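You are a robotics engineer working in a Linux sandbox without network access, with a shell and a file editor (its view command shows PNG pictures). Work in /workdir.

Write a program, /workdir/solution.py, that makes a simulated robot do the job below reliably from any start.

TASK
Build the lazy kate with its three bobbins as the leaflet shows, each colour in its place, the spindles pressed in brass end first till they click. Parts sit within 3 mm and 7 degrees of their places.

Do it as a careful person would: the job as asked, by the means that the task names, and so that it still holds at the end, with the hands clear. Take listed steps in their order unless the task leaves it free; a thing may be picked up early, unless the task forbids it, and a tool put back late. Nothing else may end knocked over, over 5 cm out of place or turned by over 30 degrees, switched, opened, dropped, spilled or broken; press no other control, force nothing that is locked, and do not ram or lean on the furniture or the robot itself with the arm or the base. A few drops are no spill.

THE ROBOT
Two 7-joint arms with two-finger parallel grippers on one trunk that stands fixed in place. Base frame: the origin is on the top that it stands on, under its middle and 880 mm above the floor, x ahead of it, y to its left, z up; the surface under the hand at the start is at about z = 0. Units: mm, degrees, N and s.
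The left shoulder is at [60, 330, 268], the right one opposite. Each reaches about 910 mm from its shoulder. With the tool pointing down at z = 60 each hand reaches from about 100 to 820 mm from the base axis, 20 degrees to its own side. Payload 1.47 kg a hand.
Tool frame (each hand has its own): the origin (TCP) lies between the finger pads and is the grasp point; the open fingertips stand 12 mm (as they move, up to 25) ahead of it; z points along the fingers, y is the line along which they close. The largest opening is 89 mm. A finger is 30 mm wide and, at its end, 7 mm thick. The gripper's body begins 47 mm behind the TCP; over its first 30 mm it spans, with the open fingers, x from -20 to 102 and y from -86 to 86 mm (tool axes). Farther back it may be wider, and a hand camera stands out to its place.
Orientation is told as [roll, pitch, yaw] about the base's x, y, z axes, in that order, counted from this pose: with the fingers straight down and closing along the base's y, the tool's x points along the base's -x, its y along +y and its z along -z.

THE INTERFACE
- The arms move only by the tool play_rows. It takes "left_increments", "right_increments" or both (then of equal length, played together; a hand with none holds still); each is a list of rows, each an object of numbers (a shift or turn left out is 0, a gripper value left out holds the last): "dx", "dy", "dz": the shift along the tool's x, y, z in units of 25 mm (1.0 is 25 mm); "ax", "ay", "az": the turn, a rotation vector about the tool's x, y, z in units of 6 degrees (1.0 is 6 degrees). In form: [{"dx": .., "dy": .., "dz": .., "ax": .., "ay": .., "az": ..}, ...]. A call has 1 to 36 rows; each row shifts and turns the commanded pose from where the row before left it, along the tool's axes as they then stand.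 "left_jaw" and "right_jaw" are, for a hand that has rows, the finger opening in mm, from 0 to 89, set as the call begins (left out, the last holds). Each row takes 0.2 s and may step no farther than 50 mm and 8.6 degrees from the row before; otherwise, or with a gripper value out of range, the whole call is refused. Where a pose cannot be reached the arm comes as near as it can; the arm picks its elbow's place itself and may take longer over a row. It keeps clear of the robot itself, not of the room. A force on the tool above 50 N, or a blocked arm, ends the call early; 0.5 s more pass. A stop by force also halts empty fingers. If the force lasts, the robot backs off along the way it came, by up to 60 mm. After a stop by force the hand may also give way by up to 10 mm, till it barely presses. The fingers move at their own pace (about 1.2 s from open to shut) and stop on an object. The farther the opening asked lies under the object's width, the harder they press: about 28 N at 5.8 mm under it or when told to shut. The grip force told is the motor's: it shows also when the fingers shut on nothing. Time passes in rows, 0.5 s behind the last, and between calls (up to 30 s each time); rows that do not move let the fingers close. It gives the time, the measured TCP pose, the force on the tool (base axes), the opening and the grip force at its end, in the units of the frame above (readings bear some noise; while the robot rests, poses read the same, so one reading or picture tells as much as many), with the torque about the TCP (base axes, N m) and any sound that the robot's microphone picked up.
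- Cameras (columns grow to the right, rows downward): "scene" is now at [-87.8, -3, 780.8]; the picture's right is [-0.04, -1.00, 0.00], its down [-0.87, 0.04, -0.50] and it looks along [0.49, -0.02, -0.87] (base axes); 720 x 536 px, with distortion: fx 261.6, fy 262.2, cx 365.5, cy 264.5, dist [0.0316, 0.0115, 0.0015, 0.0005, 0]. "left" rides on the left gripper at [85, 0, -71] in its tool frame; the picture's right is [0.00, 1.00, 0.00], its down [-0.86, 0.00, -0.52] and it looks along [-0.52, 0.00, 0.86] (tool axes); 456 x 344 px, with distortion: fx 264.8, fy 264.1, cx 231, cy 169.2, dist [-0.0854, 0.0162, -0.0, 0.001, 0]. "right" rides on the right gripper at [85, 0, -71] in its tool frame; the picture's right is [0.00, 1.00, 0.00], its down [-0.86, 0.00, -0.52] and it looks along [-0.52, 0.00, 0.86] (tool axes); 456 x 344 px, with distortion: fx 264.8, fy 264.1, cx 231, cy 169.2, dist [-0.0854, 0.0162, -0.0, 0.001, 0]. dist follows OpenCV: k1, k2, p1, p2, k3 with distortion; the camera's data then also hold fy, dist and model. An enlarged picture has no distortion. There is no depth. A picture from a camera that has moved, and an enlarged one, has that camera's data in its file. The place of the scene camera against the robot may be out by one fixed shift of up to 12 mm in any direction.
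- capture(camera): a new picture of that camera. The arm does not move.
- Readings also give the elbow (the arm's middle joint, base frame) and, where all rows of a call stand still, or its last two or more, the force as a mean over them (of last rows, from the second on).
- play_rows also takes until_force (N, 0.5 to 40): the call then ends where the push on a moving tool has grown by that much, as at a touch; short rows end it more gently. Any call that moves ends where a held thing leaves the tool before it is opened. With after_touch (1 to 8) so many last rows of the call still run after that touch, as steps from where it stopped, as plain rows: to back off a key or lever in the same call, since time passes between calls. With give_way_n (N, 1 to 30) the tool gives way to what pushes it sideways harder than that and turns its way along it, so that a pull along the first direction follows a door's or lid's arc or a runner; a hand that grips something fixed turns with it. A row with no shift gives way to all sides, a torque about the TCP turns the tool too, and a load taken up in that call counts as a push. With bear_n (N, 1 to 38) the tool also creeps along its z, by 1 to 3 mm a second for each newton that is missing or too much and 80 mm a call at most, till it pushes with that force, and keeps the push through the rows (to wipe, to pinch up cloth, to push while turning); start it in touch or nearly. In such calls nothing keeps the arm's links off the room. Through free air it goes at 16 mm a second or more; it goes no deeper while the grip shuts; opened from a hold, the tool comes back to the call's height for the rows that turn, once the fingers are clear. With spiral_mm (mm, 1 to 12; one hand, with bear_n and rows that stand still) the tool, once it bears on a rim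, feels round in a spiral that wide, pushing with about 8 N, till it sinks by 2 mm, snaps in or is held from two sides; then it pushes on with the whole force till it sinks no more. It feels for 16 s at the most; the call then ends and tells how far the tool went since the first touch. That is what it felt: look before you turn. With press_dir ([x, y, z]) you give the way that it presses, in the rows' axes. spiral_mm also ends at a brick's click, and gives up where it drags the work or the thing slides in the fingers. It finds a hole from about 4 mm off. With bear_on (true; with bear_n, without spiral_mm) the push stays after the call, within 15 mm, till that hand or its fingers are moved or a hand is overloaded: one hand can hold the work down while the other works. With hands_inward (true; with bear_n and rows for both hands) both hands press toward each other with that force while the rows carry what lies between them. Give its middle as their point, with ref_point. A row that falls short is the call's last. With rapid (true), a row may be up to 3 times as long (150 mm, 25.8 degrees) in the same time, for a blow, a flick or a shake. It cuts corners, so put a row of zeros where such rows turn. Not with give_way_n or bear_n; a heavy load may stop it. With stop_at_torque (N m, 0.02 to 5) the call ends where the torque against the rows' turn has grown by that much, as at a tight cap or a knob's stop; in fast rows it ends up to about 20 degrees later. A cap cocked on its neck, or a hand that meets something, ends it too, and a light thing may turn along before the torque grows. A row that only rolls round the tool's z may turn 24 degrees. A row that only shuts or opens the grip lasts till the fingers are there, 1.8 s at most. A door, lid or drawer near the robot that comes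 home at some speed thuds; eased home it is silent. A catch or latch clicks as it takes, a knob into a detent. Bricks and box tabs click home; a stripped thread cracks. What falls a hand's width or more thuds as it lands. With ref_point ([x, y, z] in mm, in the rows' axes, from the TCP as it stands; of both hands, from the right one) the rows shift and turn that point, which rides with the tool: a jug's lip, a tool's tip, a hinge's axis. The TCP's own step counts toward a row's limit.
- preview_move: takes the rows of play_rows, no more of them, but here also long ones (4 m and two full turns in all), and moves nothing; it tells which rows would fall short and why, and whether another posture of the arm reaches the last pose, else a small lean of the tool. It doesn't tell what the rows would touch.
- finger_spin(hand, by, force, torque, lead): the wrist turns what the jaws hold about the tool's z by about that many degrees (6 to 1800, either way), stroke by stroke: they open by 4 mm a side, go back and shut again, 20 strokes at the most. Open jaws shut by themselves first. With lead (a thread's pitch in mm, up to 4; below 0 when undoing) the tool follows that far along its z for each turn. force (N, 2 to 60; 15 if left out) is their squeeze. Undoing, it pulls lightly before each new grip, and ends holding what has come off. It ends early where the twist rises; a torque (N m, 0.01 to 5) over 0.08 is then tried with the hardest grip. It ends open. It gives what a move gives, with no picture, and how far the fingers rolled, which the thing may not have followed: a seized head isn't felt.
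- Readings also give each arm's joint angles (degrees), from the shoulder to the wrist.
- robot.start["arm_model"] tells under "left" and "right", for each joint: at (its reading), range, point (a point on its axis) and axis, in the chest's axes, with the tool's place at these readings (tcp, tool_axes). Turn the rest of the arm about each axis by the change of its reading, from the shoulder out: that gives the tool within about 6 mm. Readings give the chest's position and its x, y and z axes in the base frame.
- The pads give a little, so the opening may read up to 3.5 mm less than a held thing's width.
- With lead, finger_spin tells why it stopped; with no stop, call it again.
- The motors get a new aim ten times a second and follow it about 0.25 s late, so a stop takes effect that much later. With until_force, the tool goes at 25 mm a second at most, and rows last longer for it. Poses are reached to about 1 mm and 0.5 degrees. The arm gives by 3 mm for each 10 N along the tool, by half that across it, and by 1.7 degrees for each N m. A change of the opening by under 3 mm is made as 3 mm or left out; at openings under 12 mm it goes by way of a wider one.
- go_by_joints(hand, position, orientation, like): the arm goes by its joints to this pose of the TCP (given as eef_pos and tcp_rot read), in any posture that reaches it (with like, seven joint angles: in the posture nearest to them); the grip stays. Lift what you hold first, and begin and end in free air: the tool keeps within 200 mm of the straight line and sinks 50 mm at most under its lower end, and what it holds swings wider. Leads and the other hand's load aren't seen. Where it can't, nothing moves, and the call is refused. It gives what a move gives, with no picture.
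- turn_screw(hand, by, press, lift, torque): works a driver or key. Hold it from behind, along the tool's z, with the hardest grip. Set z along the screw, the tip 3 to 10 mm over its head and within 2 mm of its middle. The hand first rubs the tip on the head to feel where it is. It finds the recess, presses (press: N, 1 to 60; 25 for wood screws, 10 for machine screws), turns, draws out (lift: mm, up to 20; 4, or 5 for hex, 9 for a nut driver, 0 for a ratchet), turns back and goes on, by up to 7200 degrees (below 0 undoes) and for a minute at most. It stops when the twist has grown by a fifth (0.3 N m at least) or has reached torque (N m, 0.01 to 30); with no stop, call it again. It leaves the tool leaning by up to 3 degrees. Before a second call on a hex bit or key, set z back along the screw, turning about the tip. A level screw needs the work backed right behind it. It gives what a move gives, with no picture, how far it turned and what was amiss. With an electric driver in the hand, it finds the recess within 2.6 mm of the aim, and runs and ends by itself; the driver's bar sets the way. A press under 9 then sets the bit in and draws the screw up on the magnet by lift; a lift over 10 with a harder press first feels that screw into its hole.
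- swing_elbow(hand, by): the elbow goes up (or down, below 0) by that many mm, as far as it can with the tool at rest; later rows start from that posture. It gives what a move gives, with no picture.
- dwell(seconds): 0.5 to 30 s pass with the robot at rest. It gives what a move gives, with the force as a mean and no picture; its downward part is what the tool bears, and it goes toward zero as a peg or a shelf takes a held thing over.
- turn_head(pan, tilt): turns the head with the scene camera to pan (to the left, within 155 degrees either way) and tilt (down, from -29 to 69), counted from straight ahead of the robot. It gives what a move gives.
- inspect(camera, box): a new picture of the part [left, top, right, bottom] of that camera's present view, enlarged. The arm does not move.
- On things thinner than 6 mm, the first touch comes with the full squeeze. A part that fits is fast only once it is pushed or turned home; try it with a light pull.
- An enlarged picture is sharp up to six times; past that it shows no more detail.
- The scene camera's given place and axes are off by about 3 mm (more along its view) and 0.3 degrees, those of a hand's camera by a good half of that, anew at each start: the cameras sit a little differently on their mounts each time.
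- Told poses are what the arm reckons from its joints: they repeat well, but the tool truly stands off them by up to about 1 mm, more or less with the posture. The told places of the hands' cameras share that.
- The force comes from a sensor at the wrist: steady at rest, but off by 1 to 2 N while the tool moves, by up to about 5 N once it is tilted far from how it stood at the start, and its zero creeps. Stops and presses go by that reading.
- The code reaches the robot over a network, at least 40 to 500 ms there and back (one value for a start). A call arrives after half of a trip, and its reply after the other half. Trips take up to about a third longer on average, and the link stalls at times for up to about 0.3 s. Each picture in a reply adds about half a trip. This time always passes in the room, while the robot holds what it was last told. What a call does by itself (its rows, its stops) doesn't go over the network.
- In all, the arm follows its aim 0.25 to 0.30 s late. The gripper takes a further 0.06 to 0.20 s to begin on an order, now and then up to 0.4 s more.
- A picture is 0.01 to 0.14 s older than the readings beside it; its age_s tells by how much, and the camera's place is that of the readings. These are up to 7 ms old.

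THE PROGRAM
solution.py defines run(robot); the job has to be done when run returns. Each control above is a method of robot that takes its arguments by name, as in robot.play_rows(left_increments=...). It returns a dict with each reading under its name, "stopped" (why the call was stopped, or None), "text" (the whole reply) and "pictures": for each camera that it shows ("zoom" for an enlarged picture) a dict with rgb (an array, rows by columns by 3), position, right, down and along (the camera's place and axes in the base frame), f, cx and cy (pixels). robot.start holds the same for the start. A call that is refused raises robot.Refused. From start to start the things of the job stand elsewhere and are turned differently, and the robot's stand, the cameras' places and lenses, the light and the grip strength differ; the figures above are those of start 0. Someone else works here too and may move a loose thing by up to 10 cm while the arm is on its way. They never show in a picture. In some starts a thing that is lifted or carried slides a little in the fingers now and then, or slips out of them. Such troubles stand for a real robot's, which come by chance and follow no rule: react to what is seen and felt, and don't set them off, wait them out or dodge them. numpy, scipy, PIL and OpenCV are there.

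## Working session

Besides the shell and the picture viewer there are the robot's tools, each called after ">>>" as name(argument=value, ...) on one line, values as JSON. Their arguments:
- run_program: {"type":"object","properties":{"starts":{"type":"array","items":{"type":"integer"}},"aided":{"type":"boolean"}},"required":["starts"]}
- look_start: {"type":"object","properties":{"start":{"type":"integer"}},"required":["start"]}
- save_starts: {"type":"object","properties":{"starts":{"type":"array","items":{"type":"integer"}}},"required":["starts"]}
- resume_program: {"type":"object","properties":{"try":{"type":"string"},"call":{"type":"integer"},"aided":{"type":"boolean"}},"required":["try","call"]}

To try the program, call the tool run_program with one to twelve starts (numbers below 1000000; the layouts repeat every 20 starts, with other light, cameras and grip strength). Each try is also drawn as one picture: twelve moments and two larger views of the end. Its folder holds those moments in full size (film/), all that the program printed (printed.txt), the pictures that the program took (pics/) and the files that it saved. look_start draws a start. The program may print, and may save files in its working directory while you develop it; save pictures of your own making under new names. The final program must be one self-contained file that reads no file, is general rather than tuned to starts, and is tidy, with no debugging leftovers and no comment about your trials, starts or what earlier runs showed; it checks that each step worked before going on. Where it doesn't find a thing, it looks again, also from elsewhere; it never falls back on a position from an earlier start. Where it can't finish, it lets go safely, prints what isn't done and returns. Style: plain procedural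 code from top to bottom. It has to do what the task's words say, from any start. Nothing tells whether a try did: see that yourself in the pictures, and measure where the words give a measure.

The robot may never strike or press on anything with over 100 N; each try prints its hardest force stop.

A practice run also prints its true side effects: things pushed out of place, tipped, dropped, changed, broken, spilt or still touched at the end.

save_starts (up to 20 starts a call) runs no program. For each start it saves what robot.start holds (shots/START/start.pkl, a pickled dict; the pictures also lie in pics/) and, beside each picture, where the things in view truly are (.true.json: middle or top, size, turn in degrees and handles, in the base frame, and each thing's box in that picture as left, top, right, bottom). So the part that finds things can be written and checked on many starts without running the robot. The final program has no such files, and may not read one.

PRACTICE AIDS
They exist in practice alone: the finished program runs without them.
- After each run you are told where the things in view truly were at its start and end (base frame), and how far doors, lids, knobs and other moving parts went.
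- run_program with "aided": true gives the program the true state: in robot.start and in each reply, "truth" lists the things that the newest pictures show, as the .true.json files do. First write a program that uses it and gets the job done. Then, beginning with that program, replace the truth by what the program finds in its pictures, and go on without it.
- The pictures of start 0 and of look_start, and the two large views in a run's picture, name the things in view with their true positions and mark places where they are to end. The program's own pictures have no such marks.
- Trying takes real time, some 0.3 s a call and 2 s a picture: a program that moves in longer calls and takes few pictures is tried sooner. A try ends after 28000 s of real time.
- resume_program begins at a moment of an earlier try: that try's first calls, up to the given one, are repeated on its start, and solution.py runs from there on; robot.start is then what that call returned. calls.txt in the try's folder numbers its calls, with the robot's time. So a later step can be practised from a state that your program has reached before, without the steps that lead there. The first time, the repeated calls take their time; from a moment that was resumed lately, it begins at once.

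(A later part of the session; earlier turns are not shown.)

>>> run_program(starts=[201,204,205,206,211,212,213,214,216,217,218,219], aided=true)

```text
start 201: the program ran to its end; ended at 679 s after 450 calls; force stops 0; side effects: none; picture: runs/024_start201/film.png
truly, at the start (base frame, mm): felt brake pad middle [365.0, 65.0, 16.0], turned -90.0 degrees; bobbin pulley middle [355.0, 243.0, 20.0], turned -90.0 degrees; bobbin core middle [417.0, 226.0, 52.0], turned 31.0 degrees; bobbin end disc middle [341.0, -454.0, 18.0], turned 85.0 degrees; spindle knob middle [274.0, 281.0, 26.0], turned -138.0 degrees; felt brake pad middle [285.0, 173.0, 16.0], turned 110.0 degrees; bobbin pulley middle [404.0, 363.0, 20.0], turned -17.0 degrees; bobbin core middle [193.0, 145.0, 52.0], turned 153.0 degrees; bobbin end disc middle [381.0, -304.0, 18.0], turned 77.0 degrees; spindle knob middle [204.0, -238.0, 26.0], turned 31.0 degrees; felt brake pad middle [346.0, -52.0, 16.0], turned -70.0 degrees; bobbin pulley middle [355.0, 155.0, 20.0], turned -90.0 degrees; bobbin core middle [353.0, 22.0, 52.0], turned -81.0 degrees; bobbin end disc middle [355.0, -225.0, 18.0], turned -90.0 degrees; spindle knob middle [245.0, -392.0, 26.0], turned -18.0 degrees; top bar middle [435.0, -15.0, 17.0], turned -90.0 degrees
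truly, at the end (base frame, mm): felt brake pad middle [265.0, 51.0, 42.0], turned -79.0 degrees; bobbin pulley middle [265.0, 51.0, 54.0], turned -72.0 degrees; bobbin core middle [265.0, 51.0, 97.0], turned 30.0 degrees; bobbin end disc middle [264.0, 51.0, 137.0], turned 85.0 degrees; spindle knob middle [265.0, 51.0, 174.0], turned -143.0 degrees; felt brake pad middle [266.0, -119.0, 42.0], turned -155.0 degrees; bobbin pulley middle [265.0, -35.0, 54.0], turned 53.0 degrees; bobbin core middle [265.0, -35.0, 97.0], turned 153.0 degrees; bobbin end disc middle [265.0, -34.0, 137.0], turned 8.0 degrees; spindle knob middle [265.0, -34.0, 174.0], turned 29.0 degrees; felt brake pad middle [265.0, -34.0, 42.0], turned 24.0 degrees; bobbin pulley middle [266.0, -119.0, 54.0], turned -89.0 degrees; bobbin core middle [266.0, -120.0, 97.0], turned -82.0 degrees; bobbin end disc middle [266.0, -120.0, 137.0], turned -90.0 degrees; spindle knob middle [266.0, -120.0, 174.0], turned -20.0 degrees; top bar middle [265.0, -34.0, 155.0], turned -90.0 degrees
the fingers didn't get the pulley
The lazy kate is built.

start 204: the program ran to its end; ended at 842 s after 527 calls; force stops 0; side effects: none; picture: runs/024_start204/film.png
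truly, at the start (base frame, mm): felt brake pad middle [357.0, 72.0, 16.0], turned 77.0 degrees; bobbin pulley middle [298.0, 398.0, 20.0], turned -56.0 degrees; bobbin core middle [282.0, 118.0, 52.0], turned 20.0 degrees; bobbin end disc middle [310.0, -460.0, 18.0], turned 131.0 degrees; spindle knob middle [295.0, 264.0, 26.0], turned 3.0 degrees; felt brake pad middle [337.0, 286.0, 16.0], turned 0.0 degrees; bobbin pulley middle [274.0, 194.0, 20.0], turned -169.0 degrees; bobbin core middle [334.0, -136.0, 52.0], turned 12.0 degrees; bobbin end disc middle [310.0, -321.0, 18.0], turned -5.0 degrees; spindle knob middle [395.0, -166.0, 26.0], turned -25.0 degrees; felt brake pad middle [229.0, -195.0, 16.0], turned 18.0 degrees; bobbin pulley middle [374.0, 162.0, 20.0], turned -78.0 degrees; bobbin core middle [439.0, 325.0, 52.0], turned 47.0 degrees; bobbin end disc middle [355.0, -225.0, 18.0], turned -90.0 degrees; spindle knob middle [188.0, -242.0, 26.0], turned -96.0 degrees; top bar middle [435.0, -15.0, 17.0], turned -90.0 degrees
truly, at the end (base frame, mm): felt brake pad middle [265.0, 51.0, 42.0], turned 139.0 degrees; bobbin pulley middle [264.0, 51.0, 54.0], turned -55.0 degrees; bobbin core middle [264.0, 51.0, 97.0], turned 40.0 degrees; bobbin end disc middle [265.0, 51.0, 137.0], turned 130.0 degrees; spindle knob middle [264.0, 51.0, 174.0], turned 71.0 degrees; felt brake pad middle [265.0, -120.0, 42.0], turned -2.0 degrees; bobbin pulley middle [265.0, -35.0, 54.0], turned -157.0 degrees; bobbin core middle [265.0, -35.0, 97.0], turned 12.0 degrees; bobbin end disc middle [265.0, -34.0, 137.0], turned -5.0 degrees; spindle knob middle [265.0, -34.0, 174.0], turned -39.0 degrees; bobbin pulley middle [265.0, -119.0, 54.0], turned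 -76.0 degrees; bobbin core middle [265.0, -119.0, 97.0], turned 47.0 degrees; bobbin end disc middle [265.0, -119.0, 137.0], turned -90.0 degrees; spindle knob middle [265.0, -120.0, 174.0], turned -92.0 degrees; top bar middle [265.0, -34.0, 155.0], turned -90.0 degrees; yarn guide post middle [202.0, -35.0, 80.0], turned -90.0 degrees
the knob has swung in the fingers
the knob has swung in the fingers
the knob has swung in the fingers
The lazy kate is built.

start 205: the program ran to its end; ended at 1150 s after 685 calls; force stops 1, the hardest at 50 N; side effects: kate knob0 is still touched; picture: runs/024_start205/film.png
truly, at the start (base frame, mm): felt brake pad middle [283.0, 221.0, 16.0], turned -97.0 degrees; bobbin pulley middle [355.0, 243.0, 20.0], turned -90.0 degrees; bobbin core middle [299.0, 401.0, 52.0], turned -98.0 degrees; bobbin end disc middle [299.0, -412.0, 18.0], turned 59.0 degrees; spindle knob middle [295.0, 348.0, 26.0], turned -46.0 degrees; felt brake pad middle [365.0, 0.0, 16.0], turned -90.0 degrees; bobbin pulley middle [424.0, 326.0, 20.0], turned -160.0 degrees; bobbin core middle [365.0, 51.0, 52.0], turned -3.0 degrees; bobbin end disc middle [288.0, -313.0, 18.0], turned 115.0 degrees; spindle knob middle [208.0, -197.0, 26.0], turned 158.0 degrees; felt brake pad middle [365.0, -65.0, 16.0], turned -90.0 degrees; bobbin pulley middle [347.0, 157.0, 20.0], turned -177.0 degrees; bobbin core middle [416.0, 247.0, 52.0], turned -44.0 degrees; bobbin end disc middle [355.0, -225.0, 18.0], turned -90.0 degrees; spindle knob middle [255.0, -215.0, 26.0], turned -57.0 degrees; top bar middle [435.0, -15.0, 17.0], turned -90.0 degrees
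truly, at the end (base frame, mm): felt brake pad middle [263.0, -125.0, 42.0], turned -39.0 degrees; bobbin pulley middle [265.0, 45.0, 54.0], turned -87.0 degrees; bobbin core middle [265.0, 45.0, 97.0], turned -86.0 degrees; bobbin end disc middle [265.0, 45.0, 137.0], turned 57.0 degrees; spindle knob middle [372.0, -1.0, 328.0], turned 0.0 degrees; felt brake pad middle [265.0, 45.0, 42.0], turned -79.0 degrees; bobbin pulley middle [264.0, -40.0, 54.0], turned -85.0 degrees; bobbin core middle [264.0, -41.0, 97.0], turned -52.0 degrees; bobbin end disc middle [264.0, -41.0, 137.0], turned 116.0 degrees; spindle knob middle [264.0, 45.0, 175.0], turned 165.0 degrees; felt brake pad middle [264.0, -40.0, 42.0], turned -95.0 degrees; bobbin pulley middle [263.0, -125.0, 54.0], turned -177.0 degrees; bobbin core middle [262.0, -125.0, 97.0], turned -45.0 degrees; bobbin end disc middle [263.0, -125.0, 137.0], turned -162.0 degrees; spindle knob middle [263.0, -40.0, 174.0], turned -81.0 degrees; top bar middle [264.0, -40.0, 155.0], turned -91.0 degrees
the pad slipped out of the fingers
the pad isn't in its place
the pulley slipped out of the fingers
the pulley isn't in its place
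the core has swung in the fingers
the disc slipped out of the fingers
the disc isn't in its place
the knob has turned in the fingers
the knob has turned in the fingers
the knob has swung in the fingers
the knob has swung in the fingers
the left hand didn't get the knob from the other

start 206: the program ran to its end; ended at 772 s after 513 calls; force stops 0; side effects: none; picture: runs/024_start206/film.png
truly, at the start (base frame, mm): felt brake pad middle [176.0, 241.0, 16.0], turned 170.0 degrees; bobbin pulley middle [355.0, 343.0, 20.0], turned -90.0 degrees; bobbin core middle [370.0, 400.0, 52.0], turned -176.0 degrees; bobbin end disc middle [329.0, -317.0, 18.0], turned 45.0 degrees; spindle knob middle [276.0, 405.0, 26.0], turned -151.0 degrees; felt brake pad middle [365.0, 100.0, 16.0], turned -90.0 degrees; bobbin pulley middle [397.0, 478.0, 20.0], turned -165.0 degrees; bobbin core middle [283.0, 358.0, 52.0], turned -33.0 degrees; bobbin end disc middle [327.0, -192.0, 18.0], turned -30.0 degrees; spindle knob middle [338.0, -10.0, 26.0], turned -172.0 degrees; felt brake pad middle [365.0, 35.0, 16.0], turned -90.0 degrees; bobbin pulley middle [355.0, 255.0, 20.0], turned -90.0 degrees; bobbin core middle [263.0, 274.0, 52.0], turned 99.0 degrees; bobbin end disc middle [433.0, -338.0, 18.0], turned -91.0 degrees; spindle knob middle [202.0, -99.0, 26.0], turned -83.0 degrees; top bar middle [435.0, 85.0, 17.0], turned -90.0 degrees
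truly, at the end (base frame, mm): bobbin pulley middle [266.0, 153.0, 54.0], turned 166.0 degrees; bobbin core middle [266.0, 152.0, 97.0], turned -176.0 degrees; bobbin end disc middle [267.0, 152.0, 137.0], turned 44.0 degrees; spindle knob middle [266.0, -18.0, 174.0], turned 173.0 degrees; felt brake pad middle [266.0, 153.0, 42.0], turned -75.0 degrees; bobbin pulley middle [267.0, 67.0, 54.0], turned -135.0 degrees; bobbin core middle [266.0, 67.0, 97.0], turned -32.0 degrees; bobbin end disc middle [267.0, 67.0, 137.0], turned -30.0 degrees; spindle knob middle [266.0, 152.0, 174.0], turned 86.0 degrees; felt brake pad middle [267.0, 67.0, 42.0], turned -60.0 degrees; bobbin pulley middle [267.0, -18.0, 54.0], turned -78.0 degrees; bobbin core middle [266.0, -18.0, 97.0], turned 98.0 degrees; bobbin end disc middle [267.0, -18.0, 137.0], turned -101.0 degrees; spindle knob middle [266.0, 67.0, 174.0], turned -83.0 degrees; top bar middle [266.0, 67.0, 155.0], turned -90.0 degrees; yarn guide post middle [203.0, 67.0, 80.0], turned -90.0 degrees
the pulley slipped out of the fingers
the pulley isn't in its place
the knob has swung in the fingers
The lazy kate is built.

start 211: the program ran to its end; ended at 750 s after 499 calls; force stops 0; side effects: none; picture: runs/024_start211/film.png
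truly, at the start (base frame, mm): felt brake pad middle [414.0, 383.0, 16.0], turned 11.0 degrees; bobbin pulley middle [366.0, 221.0, 20.0], turned 18.0 degrees; bobbin core middle [315.0, 397.0, 52.0], turned -24.0 degrees; bobbin end disc middle [300.0, -450.0, 18.0], turned 141.0 degrees; spindle knob middle [226.0, 166.0, 26.0], turned -127.0 degrees; felt brake pad middle [319.0, -347.0, 16.0], turned -133.0 degrees; bobbin pulley middle [334.0, 318.0, 20.0], turned -96.0 degrees; bobbin core middle [520.0, 104.0, 10.0], turned -82.0 degrees; bobbin end disc middle [413.0, -427.0, 18.0], turned 176.0 degrees; spindle knob middle [337.0, -166.0, 26.0], turned 31.0 degrees; felt brake pad middle [366.0, 10.0, 16.0], turned -128.0 degrees; bobbin pulley middle [368.0, 112.0, 20.0], turned 133.0 degrees; bobbin core middle [433.0, 320.0, 52.0], turned 104.0 degrees; bobbin end disc middle [331.0, -279.0, 18.0], turned 79.0 degrees; spindle knob middle [232.0, -204.0, 26.0], turned 57.0 degrees; top bar middle [435.0, -15.0, 17.0], turned -90.0 degrees
truly, at the end (base frame, mm): felt brake pad middle [265.0, -119.0, 42.0], turned -31.0 degrees; bobbin pulley middle [265.0, 51.0, 54.0], turned 14.0 degrees; bobbin core middle [265.0, 51.0, 97.0], turned -24.0 degrees; bobbin end disc middle [265.0, 51.0, 137.0], turned 134.0 degrees; spindle knob middle [265.0, 51.0, 174.0], turned -142.0 degrees; bobbin pulley middle [265.0, -34.0, 54.0], turned -99.0 degrees; bobbin core middle [265.0, -34.0, 97.0], turned -78.0 degrees; bobbin end disc middle [265.0, -34.0, 137.0], turned 176.0 degrees; spindle knob middle [265.0, -34.0, 174.0], turned 141.0 degrees; felt brake pad middle [265.0, 51.0, 42.0], turned -106.0 degrees; bobbin pulley middle [265.0, -119.0, 54.0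], turned 138.0 degrees; bobbin core middle [265.0, -119.0, 97.0], turned 103.0 degrees; bobbin end disc middle [265.0, -119.0, 137.0], turned 78.0 degrees; spindle knob middle [265.0, -119.0, 174.0], turned 66.0 degrees; top bar middle [265.0, -34.0, 155.0], turned -90.0 degrees; yarn guide post middle [202.0, -34.0, 80.0], turned -90.0 degrees
the fingers didn't get the disc
The lazy kate is built.

start 212: the program ran to its end; ended at 911 s after 539 calls; force stops 0; side effects: none; picture: runs/024_start212/film.png
truly, at the start (base frame, mm): felt brake pad middle [365.0, 15.0, 16.0], turned -90.0 degrees; bobbin pulley middle [398.0, 198.0, 20.0], turned 79.0 degrees; bobbin core middle [287.0, 322.0, 52.0], turned -81.0 degrees; bobbin end disc middle [290.0, -489.0, 18.0], turned -43.0 degrees; spindle knob middle [183.0, 82.0, 26.0], turned 103.0 degrees; felt brake pad middle [288.0, 166.0, 16.0], turned 105.0 degrees; bobbin pulley middle [383.0, 305.0, 20.0], turned 8.0 degrees; bobbin core middle [350.0, -171.0, 52.0], turned 173.0 degrees; bobbin end disc middle [209.0, -287.0, 18.0], turned -93.0 degrees; spindle knob middle [395.0, -190.0, 26.0], turned -11.0 degrees; felt brake pad middle [387.0, -40.0, 16.0], turned 48.0 degrees; bobbin pulley middle [385.0, 101.0, 20.0], turned -36.0 degrees; bobbin core middle [273.0, 265.0, 52.0], turned 167.0 degrees; bobbin end disc middle [341.0, -270.0, 18.0], turned -30.0 degrees; spindle knob middle [270.0, -299.0, 26.0], turned -113.0 degrees; top bar middle [435.0, -65.0, 17.0], turned -90.0 degrees
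truly, at the end (base frame, mm): felt brake pad middle [265.0, 1.0, 42.0], turned -82.0 degrees; bobbin pulley middle [265.0, 1.0, 54.0], turned 74.0 degrees; bobbin core middle [265.0, 1.0, 97.0], turned -123.0 degrees; bobbin end disc middle [265.0, 1.0, 137.0], turned -48.0 degrees; spindle knob middle [265.0, 1.0, 174.0], turned 116.0 degrees; felt brake pad middle [265.0, -169.0, 42.0], turned 122.0 degrees; bobbin pulley middle [265.0, -84.0, 54.0], turned 13.0 degrees; bobbin core middle [266.0, -84.0, 97.0], turned 172.0 degrees; bobbin end disc middle [266.0, -84.0, 137.0], turned -93.0 degrees; spindle knob middle [265.0, -169.0, 174.0], turned 9.0 degrees; felt brake pad middle [265.0, -84.0, 42.0], turned 23.0 degrees; bobbin pulley middle [265.0, -169.0, 54.0], turned -24.0 degrees; bobbin core middle [265.0, -169.0, 97.0], turned 167.0 degrees; bobbin end disc middle [265.0, -169.0, 137.0], turned -30.0 degrees; spindle knob middle [265.0, -84.0, 174.0], turned -98.0 degrees; top bar middle [265.0, -84.0, 155.0], turned -90.0 degrees
the core has swung in the fingers
the knob isn't in its place
the knob has turned in the fingers
The lazy kate is built.

start 213: the program ran to its end; ended at 859 s after 454 calls; force stops 0; side effects: none; picture: runs/024_start213/film.png
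truly, at the start (base frame, mm): felt brake pad middle [427.0, 91.0, 16.0], turned -32.0 degrees; bobbin pulley middle [304.0, 211.0, 20.0], turned 21.0 degrees; bobbin core middle [358.0, 276.0, 52.0], turned 60.0 degrees; bobbin end disc middle [300.0, -394.0, 18.0], turned -62.0 degrees; spindle knob middle [415.0, 353.0, 26.0], turned -49.0 degrees; felt brake pad middle [384.0, 165.0, 16.0], turned 90.0 degrees; bobbin pulley middle [296.0, 321.0, 20.0], turned 10.0 degrees; bobbin core middle [397.0, 453.0, 10.0], turned -8.0 degrees; bobbin end disc middle [355.0, -313.0, 18.0], turned -90.0 degrees; spindle knob middle [416.0, -440.0, 26.0], turned -144.0 degrees; felt brake pad middle [340.0, 111.0, 16.0], turned 8.0 degrees; bobbin pulley middle [188.0, 151.0, 20.0], turned 61.0 degrees; bobbin core middle [375.0, 217.0, 52.0], turned 19.0 degrees; bobbin end disc middle [222.0, -239.0, 18.0], turned -89.0 degrees; spindle knob middle [344.0, -209.0, 26.0], turned -148.0 degrees; top bar middle [432.0, -65.0, 17.0], turned 94.0 degrees
truly, at the end (base frame, mm): felt brake pad middle [265.0, -34.0, 42.0], turned -27.0 degrees; bobbin pulley middle [265.0, 51.0, 54.0], turned 18.0 degrees; bobbin core middle [265.0, 51.0, 97.0], turned 60.0 degrees; bobbin end disc middle [265.0, 51.0, 137.0], turned -62.0 degrees; spindle knob middle [265.0, -34.0, 174.0], turned -50.0 degrees; felt brake pad middle [266.0, -119.0, 42.0], turned 75.0 degrees; bobbin pulley middle [265.0, -34.0, 54.0], turned -12.0 degrees; bobbin core middle [265.0, -33.0, 97.0], turned -116.0 degrees; bobbin end disc middle [265.0, -33.0, 137.0], turned -90.0 degrees; spindle knob middle [265.0, -119.0, 174.0], turned -154.0 degrees; felt brake pad middle [265.0, 51.0, 42.0], turned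 50.0 degrees; bobbin pulley middle [265.0, -119.0, 54.0], turned 61.0 degrees; bobbin core middle [266.0, -119.0, 97.0], turned 21.0 degrees; bobbin end disc middle [265.0, -119.0, 137.0], turned -89.0 degrees; spindle knob middle [264.0, 51.0, 174.0], turned -129.0 degrees; top bar middle [265.0, -34.0, 155.0], turned 90.0 degrees
The lazy kate is built.

start 214: the program ran to its end; ended at 1118 s after 577 calls; force stops 0; side effects: none; picture: runs/024_start214/film.png
truly, at the start (base frame, mm): felt brake pad middle [402.0, 47.0, 16.0], turned -60.0 degrees; bobbin pulley middle [355.0, 193.0, 20.0], turned -90.0 degrees; bobbin core middle [452.0, 310.0, 52.0], turned 104.0 degrees; bobbin end disc middle [330.0, -436.0, 18.0], turned 101.0 degrees; spindle knob middle [294.0, 222.0, 26.0], turned 22.0 degrees; felt brake pad middle [277.0, 117.0, 16.0], turned 102.0 degrees; bobbin pulley middle [335.0, 318.0, 20.0], turned 8.0 degrees; bobbin core middle [519.0, 92.0, 10.0], turned 90.0 degrees; bobbin end disc middle [426.0, -471.0, 18.0], turned 33.0 degrees; spindle knob middle [289.0, -288.0, 26.0], turned -43.0 degrees; felt brake pad middle [358.0, -78.0, 16.0], turned -60.0 degrees; bobbin pulley middle [201.0, 121.0, 20.0], turned -27.0 degrees; bobbin core middle [360.0, -9.0, 52.0], turned -132.0 degrees; bobbin end disc middle [355.0, -275.0, 18.0], turned -90.0 degrees; spindle knob middle [223.0, -280.0, 26.0], turned -40.0 degrees; top bar middle [414.0, -119.0, 17.0], turned 85.0 degrees
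truly, at the end (base frame, mm): felt brake pad middle [288.0, -39.0, 42.0], turned -85.0 degrees; bobbin pulley middle [256.0, 129.0, 54.0], turned -48.0 degrees; bobbin core middle [256.0, 129.0, 97.0], turned 115.0 degrees; bobbin end disc middle [257.0, 129.0, 137.0], turned 111.0 degrees; spindle knob middle [256.0, 129.0, 175.0], turned 3.0 degrees; bobbin pulley middle [272.0, 45.0, 54.0], turned 13.0 degrees; bobbin core middle [272.0, 45.0, 97.0], turned -104.0 degrees; bobbin end disc middle [272.0, 45.0, 137.0], turned 43.0 degrees; spindle knob middle [207.0, -125.0, 23.0], turned 75.0 degrees; felt brake pad middle [272.0, 45.0, 42.0], turned -23.0 degrees; bobbin pulley middle [288.0, -39.0, 54.0], turned -18.0 degrees; bobbin core middle [288.0, -39.0, 97.0], turned -122.0 degrees; bobbin end disc middle [288.0, -39.0, 137.0], turned -89.0 degrees; spindle knob middle [252.0, -105.0, 23.0], turned -23.0 degrees; top bar middle [272.0, 45.0, 165.0], turned 101.0 degrees; yarn guide post middle [435.0, -390.0, 74.0], turned -90.0 degrees
the knob has swung in the fingers
the knob isn't in its place
the knob slipped out of the fingers
the knob isn't in its place
the knob isn't in its place
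the knob isn't where it was
the knob isn't where it was
the knob isn't where it was
the knob isn't where it was
there is no room to grip the knob
the knob isn't where it was
Not built in: knob, knob, post

start 216: the program ran to its end; ended at 750 s after 529 calls; force stops 0; side effects: none; picture: runs/024_start216/film.png
truly, at the start (base frame, mm): felt brake pad middle [370.0, -137.0, 16.0], turned 106.0 degrees; bobbin pulley middle [266.0, 262.0, 20.0], turned -84.0 degrees; bobbin core middle [299.0, 317.0, 52.0], turned -81.0 degrees; bobbin end disc middle [292.0, -502.0, 18.0], turned 156.0 degrees; spindle knob middle [225.0, 85.0, 26.0], turned 62.0 degrees; felt brake pad middle [365.0, -50.0, 16.0], turned -90.0 degrees; bobbin pulley middle [413.0, 270.0, 20.0], turned -50.0 degrees; bobbin core middle [278.0, 188.0, 52.0], turned -36.0 degrees; bobbin end disc middle [372.0, -301.0, 18.0], turned -94.0 degrees; spindle knob middle [422.0, -207.0, 26.0], turned -107.0 degrees; felt brake pad middle [199.0, -294.0, 16.0], turned 156.0 degrees; bobbin pulley middle [381.0, 364.0, 17.0], turned 13.0 degrees; bobbin core middle [388.0, 25.0, 52.0], turned 58.0 degrees; bobbin end disc middle [272.0, -262.0, 18.0], turned -138.0 degrees; spindle knob middle [392.0, -425.0, 26.0], turned -64.0 degrees; top bar middle [435.0, -65.0, 17.0], turned -90.0 degrees
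truly, at the end (base frame, mm): felt brake pad middle [265.0, -84.0, 42.0], turned 98.0 degrees; bobbin pulley middle [264.0, 1.0, 54.0], turned -82.0 degrees; bobbin core middle [264.0, 1.0, 97.0], turned -81.0 degrees; bobbin end disc middle [265.0, 1.0, 137.0], turned 157.0 degrees; spindle knob middle [264.0, 1.0, 174.0], turned 49.0 degrees; felt brake pad middle [265.0, 1.0, 42.0], turned -98.0 degrees; bobbin pulley middle [265.0, -84.0, 54.0], turned -30.0 degrees; bobbin core middle [265.0, -84.0, 97.0], turned -36.0 degrees; bobbin end disc middle [265.0, -84.0, 137.0], turned -124.0 degrees; spindle knob middle [265.0, -84.0, 174.0], turned -114.0 degrees; bobbin pulley middle [266.0, -169.0, 54.0], turned -15.0 degrees; bobbin core middle [265.0, -169.0, 97.0], turned 58.0 degrees; bobbin end disc middle [265.0, -169.0, 137.0], turned -148.0 degrees; spindle knob middle [265.0, -169.0, 174.0], turned -128.0 degrees; top bar middle [265.0, -84.0, 155.0], turned -90.0 degrees; yarn guide post middle [201.0, -84.0, 80.0], turned -90.0 degrees
the left hand didn't reach its place
no hand finds room at the pad and reaches it
no hand finds room at the pad and reaches it
the fingers didn't get the pad
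The lazy kate is built.

start 217: the program ran to its end; ended at 748 s after 525 calls; force stops 0; side effects: none; picture: runs/024_start217/film.png
truly, at the start (base frame, mm): felt brake pad middle [356.0, 248.0, 16.0], turned -134.0 degrees; bobbin pulley middle [272.0, 301.0, 20.0], turned 139.0 degrees; bobbin core middle [513.0, 136.0, 10.0], turned 90.0 degrees; bobbin end disc middle [278.0, -400.0, 18.0], turned 38.0 degrees; spindle knob middle [236.0, 118.0, 26.0], turned 176.0 degrees; felt brake pad middle [350.0, -35.0, 16.0], turned 43.0 degrees; bobbin pulley middle [362.0, 162.0, 20.0], turned 22.0 degrees; bobbin core middle [428.0, 173.0, 52.0], turned -136.0 degrees; bobbin end disc middle [381.0, -304.0, 18.0], turned -98.0 degrees; spindle knob middle [220.0, -245.0, 26.0], turned -144.0 degrees; felt brake pad middle [369.0, -184.0, 16.0], turned -144.0 degrees; bobbin pulley middle [271.0, 179.0, 20.0], turned -84.0 degrees; bobbin core middle [448.0, 328.0, 52.0], turned -154.0 degrees; bobbin end disc middle [296.0, -285.0, 18.0], turned 110.0 degrees; spindle knob middle [214.0, -200.0, 26.0], turned -17.0 degrees; top bar middle [435.0, -15.0, 17.0], turned -90.0 degrees
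truly, at the end (base frame, mm): felt brake pad middle [265.0, -121.0, 42.0], turned -133.0 degrees; bobbin pulley middle [268.0, 49.0, 54.0], turned 134.0 degrees; bobbin core middle [268.0, 49.0, 97.0], turned -114.0 degrees; bobbin end disc middle [268.0, 49.0, 137.0], turned 38.0 degrees; spindle knob middle [268.0, 49.0, 174.0], turned -123.0 degrees; felt brake pad middle [268.0, 49.0, 42.0], turned 19.0 degrees; bobbin pulley middle [266.0, -36.0, 54.0], turned 29.0 degrees; bobbin core middle [267.0, -36.0, 97.0], turned -136.0 degrees; bobbin end disc middle [267.0, -36.0, 137.0], turned -160.0 degrees; spindle knob middle [266.0, -36.0, 174.0], turned -130.0 degrees; felt brake pad middle [267.0, -36.0, 42.0], turned -107.0 degrees; bobbin pulley middle [266.0, -121.0, 54.0], turned -83.0 degrees; bobbin core middle [265.0, -121.0, 97.0], turned -155.0 degrees; bobbin end disc middle [266.0, -121.0, 137.0], turned 109.0 degrees; spindle knob middle [261.0, -113.0, 184.0], turned -29.0 degrees; top bar middle [267.0, -36.0, 155.0], turned -91.0 degrees
the knob has turned in the fingers
The lazy kate is built.

start 218: the program ran to its end; ended at 695 s after 447 calls; force stops 0; side effects: none; picture: runs/024_start218/film.png
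truly, at the start (base frame, mm): felt brake pad middle [352.0, 132.0, 16.0], turned -48.0 degrees; bobbin pulley middle [226.0, 251.0, 20.0], turned 167.0 degrees; bobbin core middle [425.0, 450.0, 52.0], turned -148.0 degrees; bobbin end disc middle [372.0, -317.0, 18.0], turned 5.0 degrees; spindle knob middle [299.0, 293.0, 26.0], turned 106.0 degrees; felt brake pad middle [349.0, 66.0, 16.0], turned -173.0 degrees; bobbin pulley middle [305.0, 436.0, 20.0], turned -77.0 degrees; bobbin core middle [436.0, 406.0, 52.0], turned 171.0 degrees; bobbin end disc middle [355.0, -213.0, 18.0], turned -90.0 degrees; spindle knob middle [367.0, -69.0, 26.0], turned 145.0 degrees; felt brake pad middle [276.0, -204.0, 16.0], turned -86.0 degrees; bobbin pulley middle [388.0, 276.0, 20.0], turned -55.0 degrees; bobbin core middle [269.0, 341.0, 52.0], turned 39.0 degrees; bobbin end disc middle [341.0, -141.0, 18.0], turned 1.0 degrees; spindle knob middle [242.0, -138.0, 26.0], turned 158.0 degrees; top bar middle [435.0, 85.0, 17.0], turned -90.0 degrees
truly, at the end (base frame, mm): felt brake pad middle [265.0, 150.0, 42.0], turned -131.0 degrees; bobbin pulley middle [265.0, 150.0, 54.0], turned 163.0 degrees; bobbin core middle [265.0, 151.0, 97.0], turned -157.0 degrees; bobbin end disc middle [265.0, 150.0, 137.0], turned 5.0 degrees; spindle knob middle [263.0, 144.0, 185.0], turned 130.0 degrees; felt brake pad middle [265.0, 66.0, 42.0], turned 116.0 degrees; bobbin pulley middle [266.0, 66.0, 54.0], turned -58.0 degrees; bobbin core middle [265.0, 65.0, 97.0], turned 170.0 degrees; bobbin end disc middle [265.0, 65.0, 137.0], turned -90.0 degrees; spindle knob middle [265.0, 66.0, 174.0], turned 129.0 degrees; bobbin pulley middle [265.0, -20.0, 54.0], turned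 -73.0 degrees; bobbin core middle [265.0, -20.0, 97.0], turned 39.0 degrees; bobbin end disc middle [265.0, -20.0, 137.0], turned 1.0 degrees; spindle knob middle [265.0, -20.0, 174.0], turned 142.0 degrees; top bar middle [265.0, 66.0, 155.0], turned -90.0 degrees; yarn guide post middle [202.0, 66.0, 80.0], turned -90.0 degrees
The lazy kate is built.

start 219: the program ran to its end; ended at 655 s after 430 calls; force stops 0; side effects: none; picture: runs/024_start219/film.png
truly, at the start (base frame, mm): felt brake pad middle [289.0, 232.0, 16.0], turned -120.0 degrees; bobbin pulley middle [277.0, 316.0, 20.0], turned 13.0 degrees; bobbin core middle [224.0, 157.0, 52.0], turned 103.0 degrees; bobbin end disc middle [269.0, -422.0, 18.0], turned 125.0 degrees; spindle knob middle [340.0, 66.0, 26.0], turned 24.0 degrees; felt brake pad middle [382.0, 13.0, 16.0], turned -50.0 degrees; bobbin pulley middle [367.0, 181.0, 20.0], turned -3.0 degrees; bobbin core middle [417.0, 256.0, 52.0], turned 19.0 degrees; bobbin end disc middle [297.0, -301.0, 18.0], turned 139.0 degrees; spindle knob middle [374.0, -330.0, 26.0], turned 7.0 degrees; felt brake pad middle [356.0, -142.0, 16.0], turned -1.0 degrees; bobbin pulley middle [398.0, 411.0, 18.0], turned 178.0 degrees; bobbin core middle [402.0, 480.0, 10.0], turned -176.0 degrees; bobbin end disc middle [208.0, -220.0, 18.0], turned 85.0 degrees; spindle knob middle [406.0, -206.0, 26.0], turned -1.0 degrees; top bar middle [435.0, -15.0, 17.0], turned -90.0 degrees
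truly, at the end (base frame, mm): felt brake pad middle [265.0, -119.0, 42.0], turned -96.0 degrees; bobbin pulley middle [265.0, 51.0, 54.0], turned 8.0 degrees; bobbin core middle [265.0, 51.0, 97.0], turned 103.0 degrees; bobbin end disc middle [265.0, 51.0, 137.0], turned 125.0 degrees; spindle knob middle [265.0, 51.0, 174.0], turned 6.0 degrees; felt brake pad middle [265.0, 51.0, 42.0], turned -102.0 degrees; bobbin pulley middle [265.0, -34.0, 54.0], turned 1.0 degrees; bobbin core middle [265.0, -34.0, 97.0], turned 19.0 degrees; bobbin end disc middle [265.0, -34.0, 137.0], turned 136.0 degrees; spindle knob middle [265.0, -119.0, 174.0], turned -13.0 degrees; felt brake pad middle [265.0, -34.0, 42.0], turned -16.0 degrees; bobbin pulley middle [265.0, -119.0, 54.0], turned 161.0 degrees; bobbin core middle [265.0, -119.0, 97.0], turned -6.0 degrees; bobbin end disc middle [265.0, -119.0, 137.0], turned 85.0 degrees; spindle knob middle [265.0, -34.0, 174.0], turned -61.0 degrees; top bar middle [265.0, -34.0, 155.0], turned -90.0 degrees
The lazy kate is built.
```

```bash
cd /workdir/dev; for r in 217 218; do echo "#### $r"; sed -n '/JOB knob/,/JOB post/p' ../runs/024_start$r/log.txt | sed -e 's/  */ /g' -e 's/\[ /[/g' | grep -v 'capture\|inspect' | cut -c1-190 > /tmp/k$r.txt; done; grep -v '^ #' /tmp/k217.txt; echo; sed -n '1,/JOB knob.*66/p' /tmp/k218.txt | head -40
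```

```text
#### 217
#### 218
=== JOB knob None [265.6 50.3 173.5] t=570.5 wall=1630
first_in_reach[78] #395 (0.0s): right [237.9 125.1 41. ] lean,yaw [0. -0. 0.] -110 cost 4.1 open 40 rise None
look_closely[78] #397 (0.2s): knob [235.6 117.8 25.5] tilt 0.0 q=0.77 | err [-0.4 -0.2 -0.5] true tilt 0
first_in_reach[79] #398 (0.0s): right [238.3 125.3 41. ] lean,yaw [0. -0. 0.] -110 cost -1.2 open 40 rise None
first_in_reach[79] #403 (0.0s): right [261.6 57.2 189.6] lean,yaw [0.1 0. -0. ] -60 cost 4.4 open None rise 0.0
check_grip[79] #405 (0.3s): knob [265.3 50.1 203. ] tilt 0.0 q=0.40 | err [1.3 -1.9 -1. ] true tilt 1 grip [-8.1 -0.2 16.8] up [0.1 0. ]
check_grip[80] #412 (0.2s): knob [265.7 51.5 182.2] tilt 3.1 q=0.16 | err [0.7 -1.5 -1.8] true tilt 16 grip [-8.7 -0.4 5.6] up [-3. 0.]
seen_height[81] #415 (0.1s): 0.23353981533247747 knob [265.6 50.3 173.5] tilt 0.0 q=0.00 | err [-0.4 0.3 -0.5] true tilt 0
=== JOB knob None [265.3 -34.6 173.5] t=598.7 wall=1773
first_in_reach[82] #416 (0.0s): right [216.2 -199.2 37.9] lean,yaw [0. -0. 0.] -80 cost -15.1 open 40 rise None
look_closely[82] #419 (0.2s): knob [213.9 -200.2 25.5] tilt 0.0 q=0.78 | err [-0.1 -0.2 -0.5] true tilt 0
first_in_reach[83] #420 (0.0s): right [213.9 -200.2 37.9] lean,yaw [0. -0. 0.] -70 cost -20.5 open 40 rise None
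first_in_reach[83] #425 (0.0s): right [265.5 -34.9 186.4] lean,yaw [-0.1 -0. 0. ] -60 cost 0.3 open None rise 0.1344757080078125
check_grip[83] #427 (0.3s): knob [265. -35.6 203.8] tilt 5.0 q=0.33 | err [1. -1.6 -1.2] true tilt 0 grip [-1.5 -0.4 13.5] up [-5. -0.]
check_grip[84] #432 (0.3s): knob [265.2 -33.6 183. ] tilt 19.5 q=0.31 | err [1.2 -2.6 -1. ] true tilt 21 grip [-2.8 -0.4 3.4] up [14.8 -0. ]
check_grip[85] #435 (0.3s): knob [265.5 -34.5 202.1] tilt 19.3 q=0.40 | err [1.5 -2.5 -1.9] true tilt 19 grip [-2.5 -0.5 4.1] up [14.8 -0. ]
!! the knob has turned in the fingers
put_down[86] #436 (0.2s): None
survey[86] #443 (0.6s): missing [] odd knob [320. -366.5 35.7] tilt 0.1 q=0.00 | err [-1. -2.5 9.7] true tilt 0
first_in_reach[87] #446 (0.0s): right [222.6 -244.2 37.9] lean,yaw [0. -0. 0.] -60 cost -10.8 open 40 rise None
look_closely[87] #448 (0.3s): knob [220.1 -245. 25.5] tilt 0.0 q=0.83 | err [0.1 -0. -0.5] true tilt 0
first_in_reach[88] #449 (0.0s): right [220.1 -245. 37.9] lean,yaw [0. -0. 0.] -60 cost -21.0 open 40 rise None
first_in_reach[88] #454 (0.0s): right [265.1 -34.3 186.5] lean,yaw [0.2 0.1 -0. ] -60 cost 0.2 open None rise 0.360992431640625
check_grip[88] #456 (0.3s): knob [266. -35.9 203.2] tilt 2.2 q=0.43 | err [1. -1.9 -0.8] true tilt 0 grip [-2. -0.7 13.9] up [-2. 0.]
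check_grip[89] #464 (0.3s): knob [264.8 -32. 183.6] tilt 5.7 q=0.14 | err [0.8 -0. -1.4] true tilt 25 grip [-1.2 0.1 2. ] up [4.5 0. ]
seen_height[90] #467 (0.1s): 0.7303518066680681 knob [265.3 -34.6 173.5] tilt 0.0 q=0.00 | err [-0.7 1.4 -0.5] true tilt 0
=== JOB knob None [265.3 -119.8 173.5] t=675.0 wall=2045
first_in_reach[91] #468 (0.0s): right [320. -366.5 48.1] lean,yaw [0. -0. 0.] -57 cost -13.9 open 40 rise None
look_closely[91] #470 (0.2s): knob [320.6 -364.8 25.5] tilt 0.0 q=0.87 | err [-0.4 -0.8 -0.5] true tilt 0
first_in_reach[92] #471 (0.0s): right [320.6 -364.8 37.9] lean,yaw [0. -0. 0.] -60 cost -13.9 open 40 rise None
first_in_reach[92] #476 (0.0s): right [265.4 -120. 186.5] lean,yaw [-0.1 -0. 0. ] -60 cost 0.0 open None rise 0.0
check_grip[92] #478 (0.3s): knob [266.5 -120.7 202.8] tilt 4.3 q=0.38 | err [1.5 -1.7 -1.2] true tilt 0 grip [-1.5 -0.3 14.3] up [-4.3 -0. ]
check_grip[93] #483 (0.3s): knob [264.4 -118.3 181.2] tilt 0.5 q=0.44 | err [2.4 -3.3 -3.8] true tilt 37 grip [-2.3 -0.3 5.3] up [-4.3 -0. ]
seen_height[94] #486 (0.1s): 4.925717917045347 knob [265.3 -119.8 173.5] tilt 0.0 q=0.00 | err [3.3 -4.8 -12.5] true tilt 32
push_down[95] #487 (0.1s): False
seen_height[95] #490 (0.1s): 2.469888005073358 knob [265.3 -119.8 173.5] tilt 0.0 q=0.00 | err [3.3 -4.8 -11.5] true tilt 33
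=== JOB post None [201.9 -34.8 80.5] t=706.4 wall=2161

=== JOB knob None [264.8 149.7 173.5] t=560.0 wall=1547
 #353 t=562.4 r n=4 p=[264.4 64.6 295.5] r=[0.0, 0.0, -89.9] F=[-0.2, 0.1, 0.4] w=35.6 
 #354 t=565.6 go_by_joints 
first_in_reach[68] #352 (0.1s): left [298.7 292.4 37.9] lean,yaw [0. -0. 0.] 60 cost -10.8 open 40 rise None
 #356 t=568.2 l n=9 p=[298.8 291.8 119.9] r=[0.0, 0.2, 60.2] F=[0.2, -0.7, -0.3] w=40.0 
look_closely[68] #356 (0.4s): knob [297.9 292.2 25.5] tilt 0.0 q=0.79 | err [-1.1 -0.8 -0.5] true tilt 0
first_in_reach[69] #357 (0.0s): left [297.9 292.2 37.9] lean,yaw [0. -0. 0.] 60 cost -21.0 open 40 rise None
 #359 t=570.1 l n=1 p=[297.9 292. 120.1] r=[-0.1, 0.2, 60.1] F=[0.0, -0.8, -0.6] w=40.0 
 #360 t=574.1 l n=17 g p=[298.1 292.1 38.2] r=[0.0, 0.2, 60.1] F=[0.3, -0.9, -0.3] w=40.0 
 #361 t=576.1 l n=1 p=[298.3 292.1 38.3] r=[-0.1, 0.2, 60.1] F=[0.0, -0.9, -0.4] w=24.0 
 #362 t=577.9 l n=6 p=[298. 292.1 120.6] r=[0.0, 0.2, 60.1] F=[0.0, -0.8, -0.6] w=24.0 
first_in_reach[69] #362 (0.0s): left [264.8 149.8 186.5] lean,yaw [-0.2 0.1 0. ] 60 cost 0.1 open None rise 0.161590576171875
 #364 t=581.6 l n=14 p=[265.9 149.4 216.6] r=[-0.1, 0.2, 60.1] F=[0.2, -0.8, -0.3] w=24.0 
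check_grip[69] #364 (0.3s): knob [266.9 150.9 202.9] tilt 3.7 q=0.40 | err [-0.1 0.9 -1.1] true tilt 0 grip [-1.8 -0.1 13.7] up [-3.4 0. ]
 #366 t=583.0 l n=1 p=[263.4 146.9 210.1] r=[-0.2, -3.7, 60.2] F=[0.0, -0.5, -0.4] w=24.0 
 #367 t=584.3 l n=7 g p=[264.1 146.8 202.5] r=[-0.1, -3.6, 60.2] F=[-0.5, -0.7, 0.0] w=23.5 stopped in row 4 (left hand): the force on the tool changed by as much
 #368 t=586.4 l n=7 g p=[263.5 146.5 196.5] r=[-0.1, -3.6, 60.2] F=[-2.6, -0.7, 5.6] w=22.4 
 #369 t=587.4 l n=3 g p=[263.8 146.3 195.8] r=[-0.1, -3.6, 60.2] F=[0.3, -0.8, -0.4] w=21.9 stopped in row 2 (left hand): the force on the tool changed by as much
 #370 t=589.4 l n=7 g p=[262.9 145.3 193.7] r=[-0.3, -3.6, 60.3] F=[-4.0, 1.3, 12.4] w=22.4 
 #371 t=590.8 l n=3 g p=[261.9 144.9 185.8] r=[-0.4, -3.4, 60.3] F=[-3.1, -0.2, 1.4] w=21.9 stopped in row 3 (left hand): the force on the tool changed by as much
check_grip[70] #371 (0.4s): knob [264.5 148.9 181.2] tilt 12.2 q=0.31 | err [1.5 3.9 -3.8] true tilt 31 grip [-4.5 -0.3 4.9] up [-15.4 0. ]
 #373 t=592.4 l n=1 p=[263.2 144.8 186.2] r=[-0.4, -3.4, 60.3] F=[-0.1, -0.6, -0.2] w=34.0 
 #374 t=593.6 l n=3 p=[262.6 145.2 228.2] r=[-0.4, -3.4, 60.3] F=[-0.1, -0.9, -0.5] w=34.0 
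seen_height[71] #374 (0.1s): 5.2838056564232545 knob [264.8 149.7 173.5] tilt 0.0 q=0.00 | err [2.8 3.7 -12.5] true tilt 28
 #376 t=595.4 l n=1 p=[265.3 149.3 245.2] r=[-0.2, 0.0, 60.3] F=[-0.1, -0.9, -0.3] w=0.0 
 #377 t=597.5 l n=8 g p=[266.4 148.6 223.4] r=[-0.2, -0.1, 60.3] F=[-0.3, -1.1, 1.0] w=0.0 stopped in row 7 (left hand): the force on the tool changed by as much
 #378 t=598.5 l n=2 p=[263.7 150.4 244.8] r=[0.2, 0.1, 60.2] F=[0.4, -1.1, -0.5] w=0.0 
push_down[72] #375 (0.1s): False
seen_height[72] #378 (0.1s): 0.996821792246493 knob [264.8 149.7 173.5] tilt 0.0 q=0.00 | err [1.8 4.7 -11.5] true tilt 30
=== JOB knob None [264.6 64.5 173.5] t=598.5 wall=1713
first_in_reach[73] #379 (0.0s): left [366.7 -68.8 37.9] lean,yaw [0. -0. 0.] 60 cost -11.9 open 40 rise None
 #381 t=603.2 l n=15 p=[365.1 -67.5 117.9] r=[0.3, 0.0, 59.7] F=[0.1, -0.9, -0.3] w=40.0 
look_closely[73] #381 (0.3s): knob [367.1 -68.9 25.5] tilt 0.0 q=0.80 | err [0.1 0.1 -0.5] true tilt 0
first_in_reach[74] #382 (0.0s): left [367.1 -68.9 37.9] lean,yaw [0. -0. 0.] 60 cost -16.9 open 40 rise None
 #384 t=604.8 l n=1 p=[365.3 -67.6 118.9] r=[0.3, 0.0, 59.7] F=[0.3, -1.1, 0.0] w=40.0 
 #385 t=608.9 l n=17 g p=[366.1 -68.1 37.1] r=[0.3, 0.0, 59.7] F=[0.0, -0.9, -0.5] w=40.0 
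 #386 t=610.9 l n=1 p=[365.3 -67.6 37.1] r=[0.3, 0.0, 59.7] F=[0.1, -0.7, -0.2] w=23.5 
 #387 t=612.7 l n=6 p=[365.7 -67.7 119.4] r=[0.3, 0.0, 59.8] F=[0.1, -0.8, -0.3] w=23.5 
first_in_reach[74] #387 (0.0s): left [264.8 64.7 186.4] lean,yaw [-0. -0. 0.] 60 cost 0.7 open None rise 1.320587158203125
 #389 t=616.3 l n=14 p=[263.8 66.1 215.1] r=[0.3, 0.0, 59.7] F=[0.3, -1.0, -0.3] w=23.5 
```

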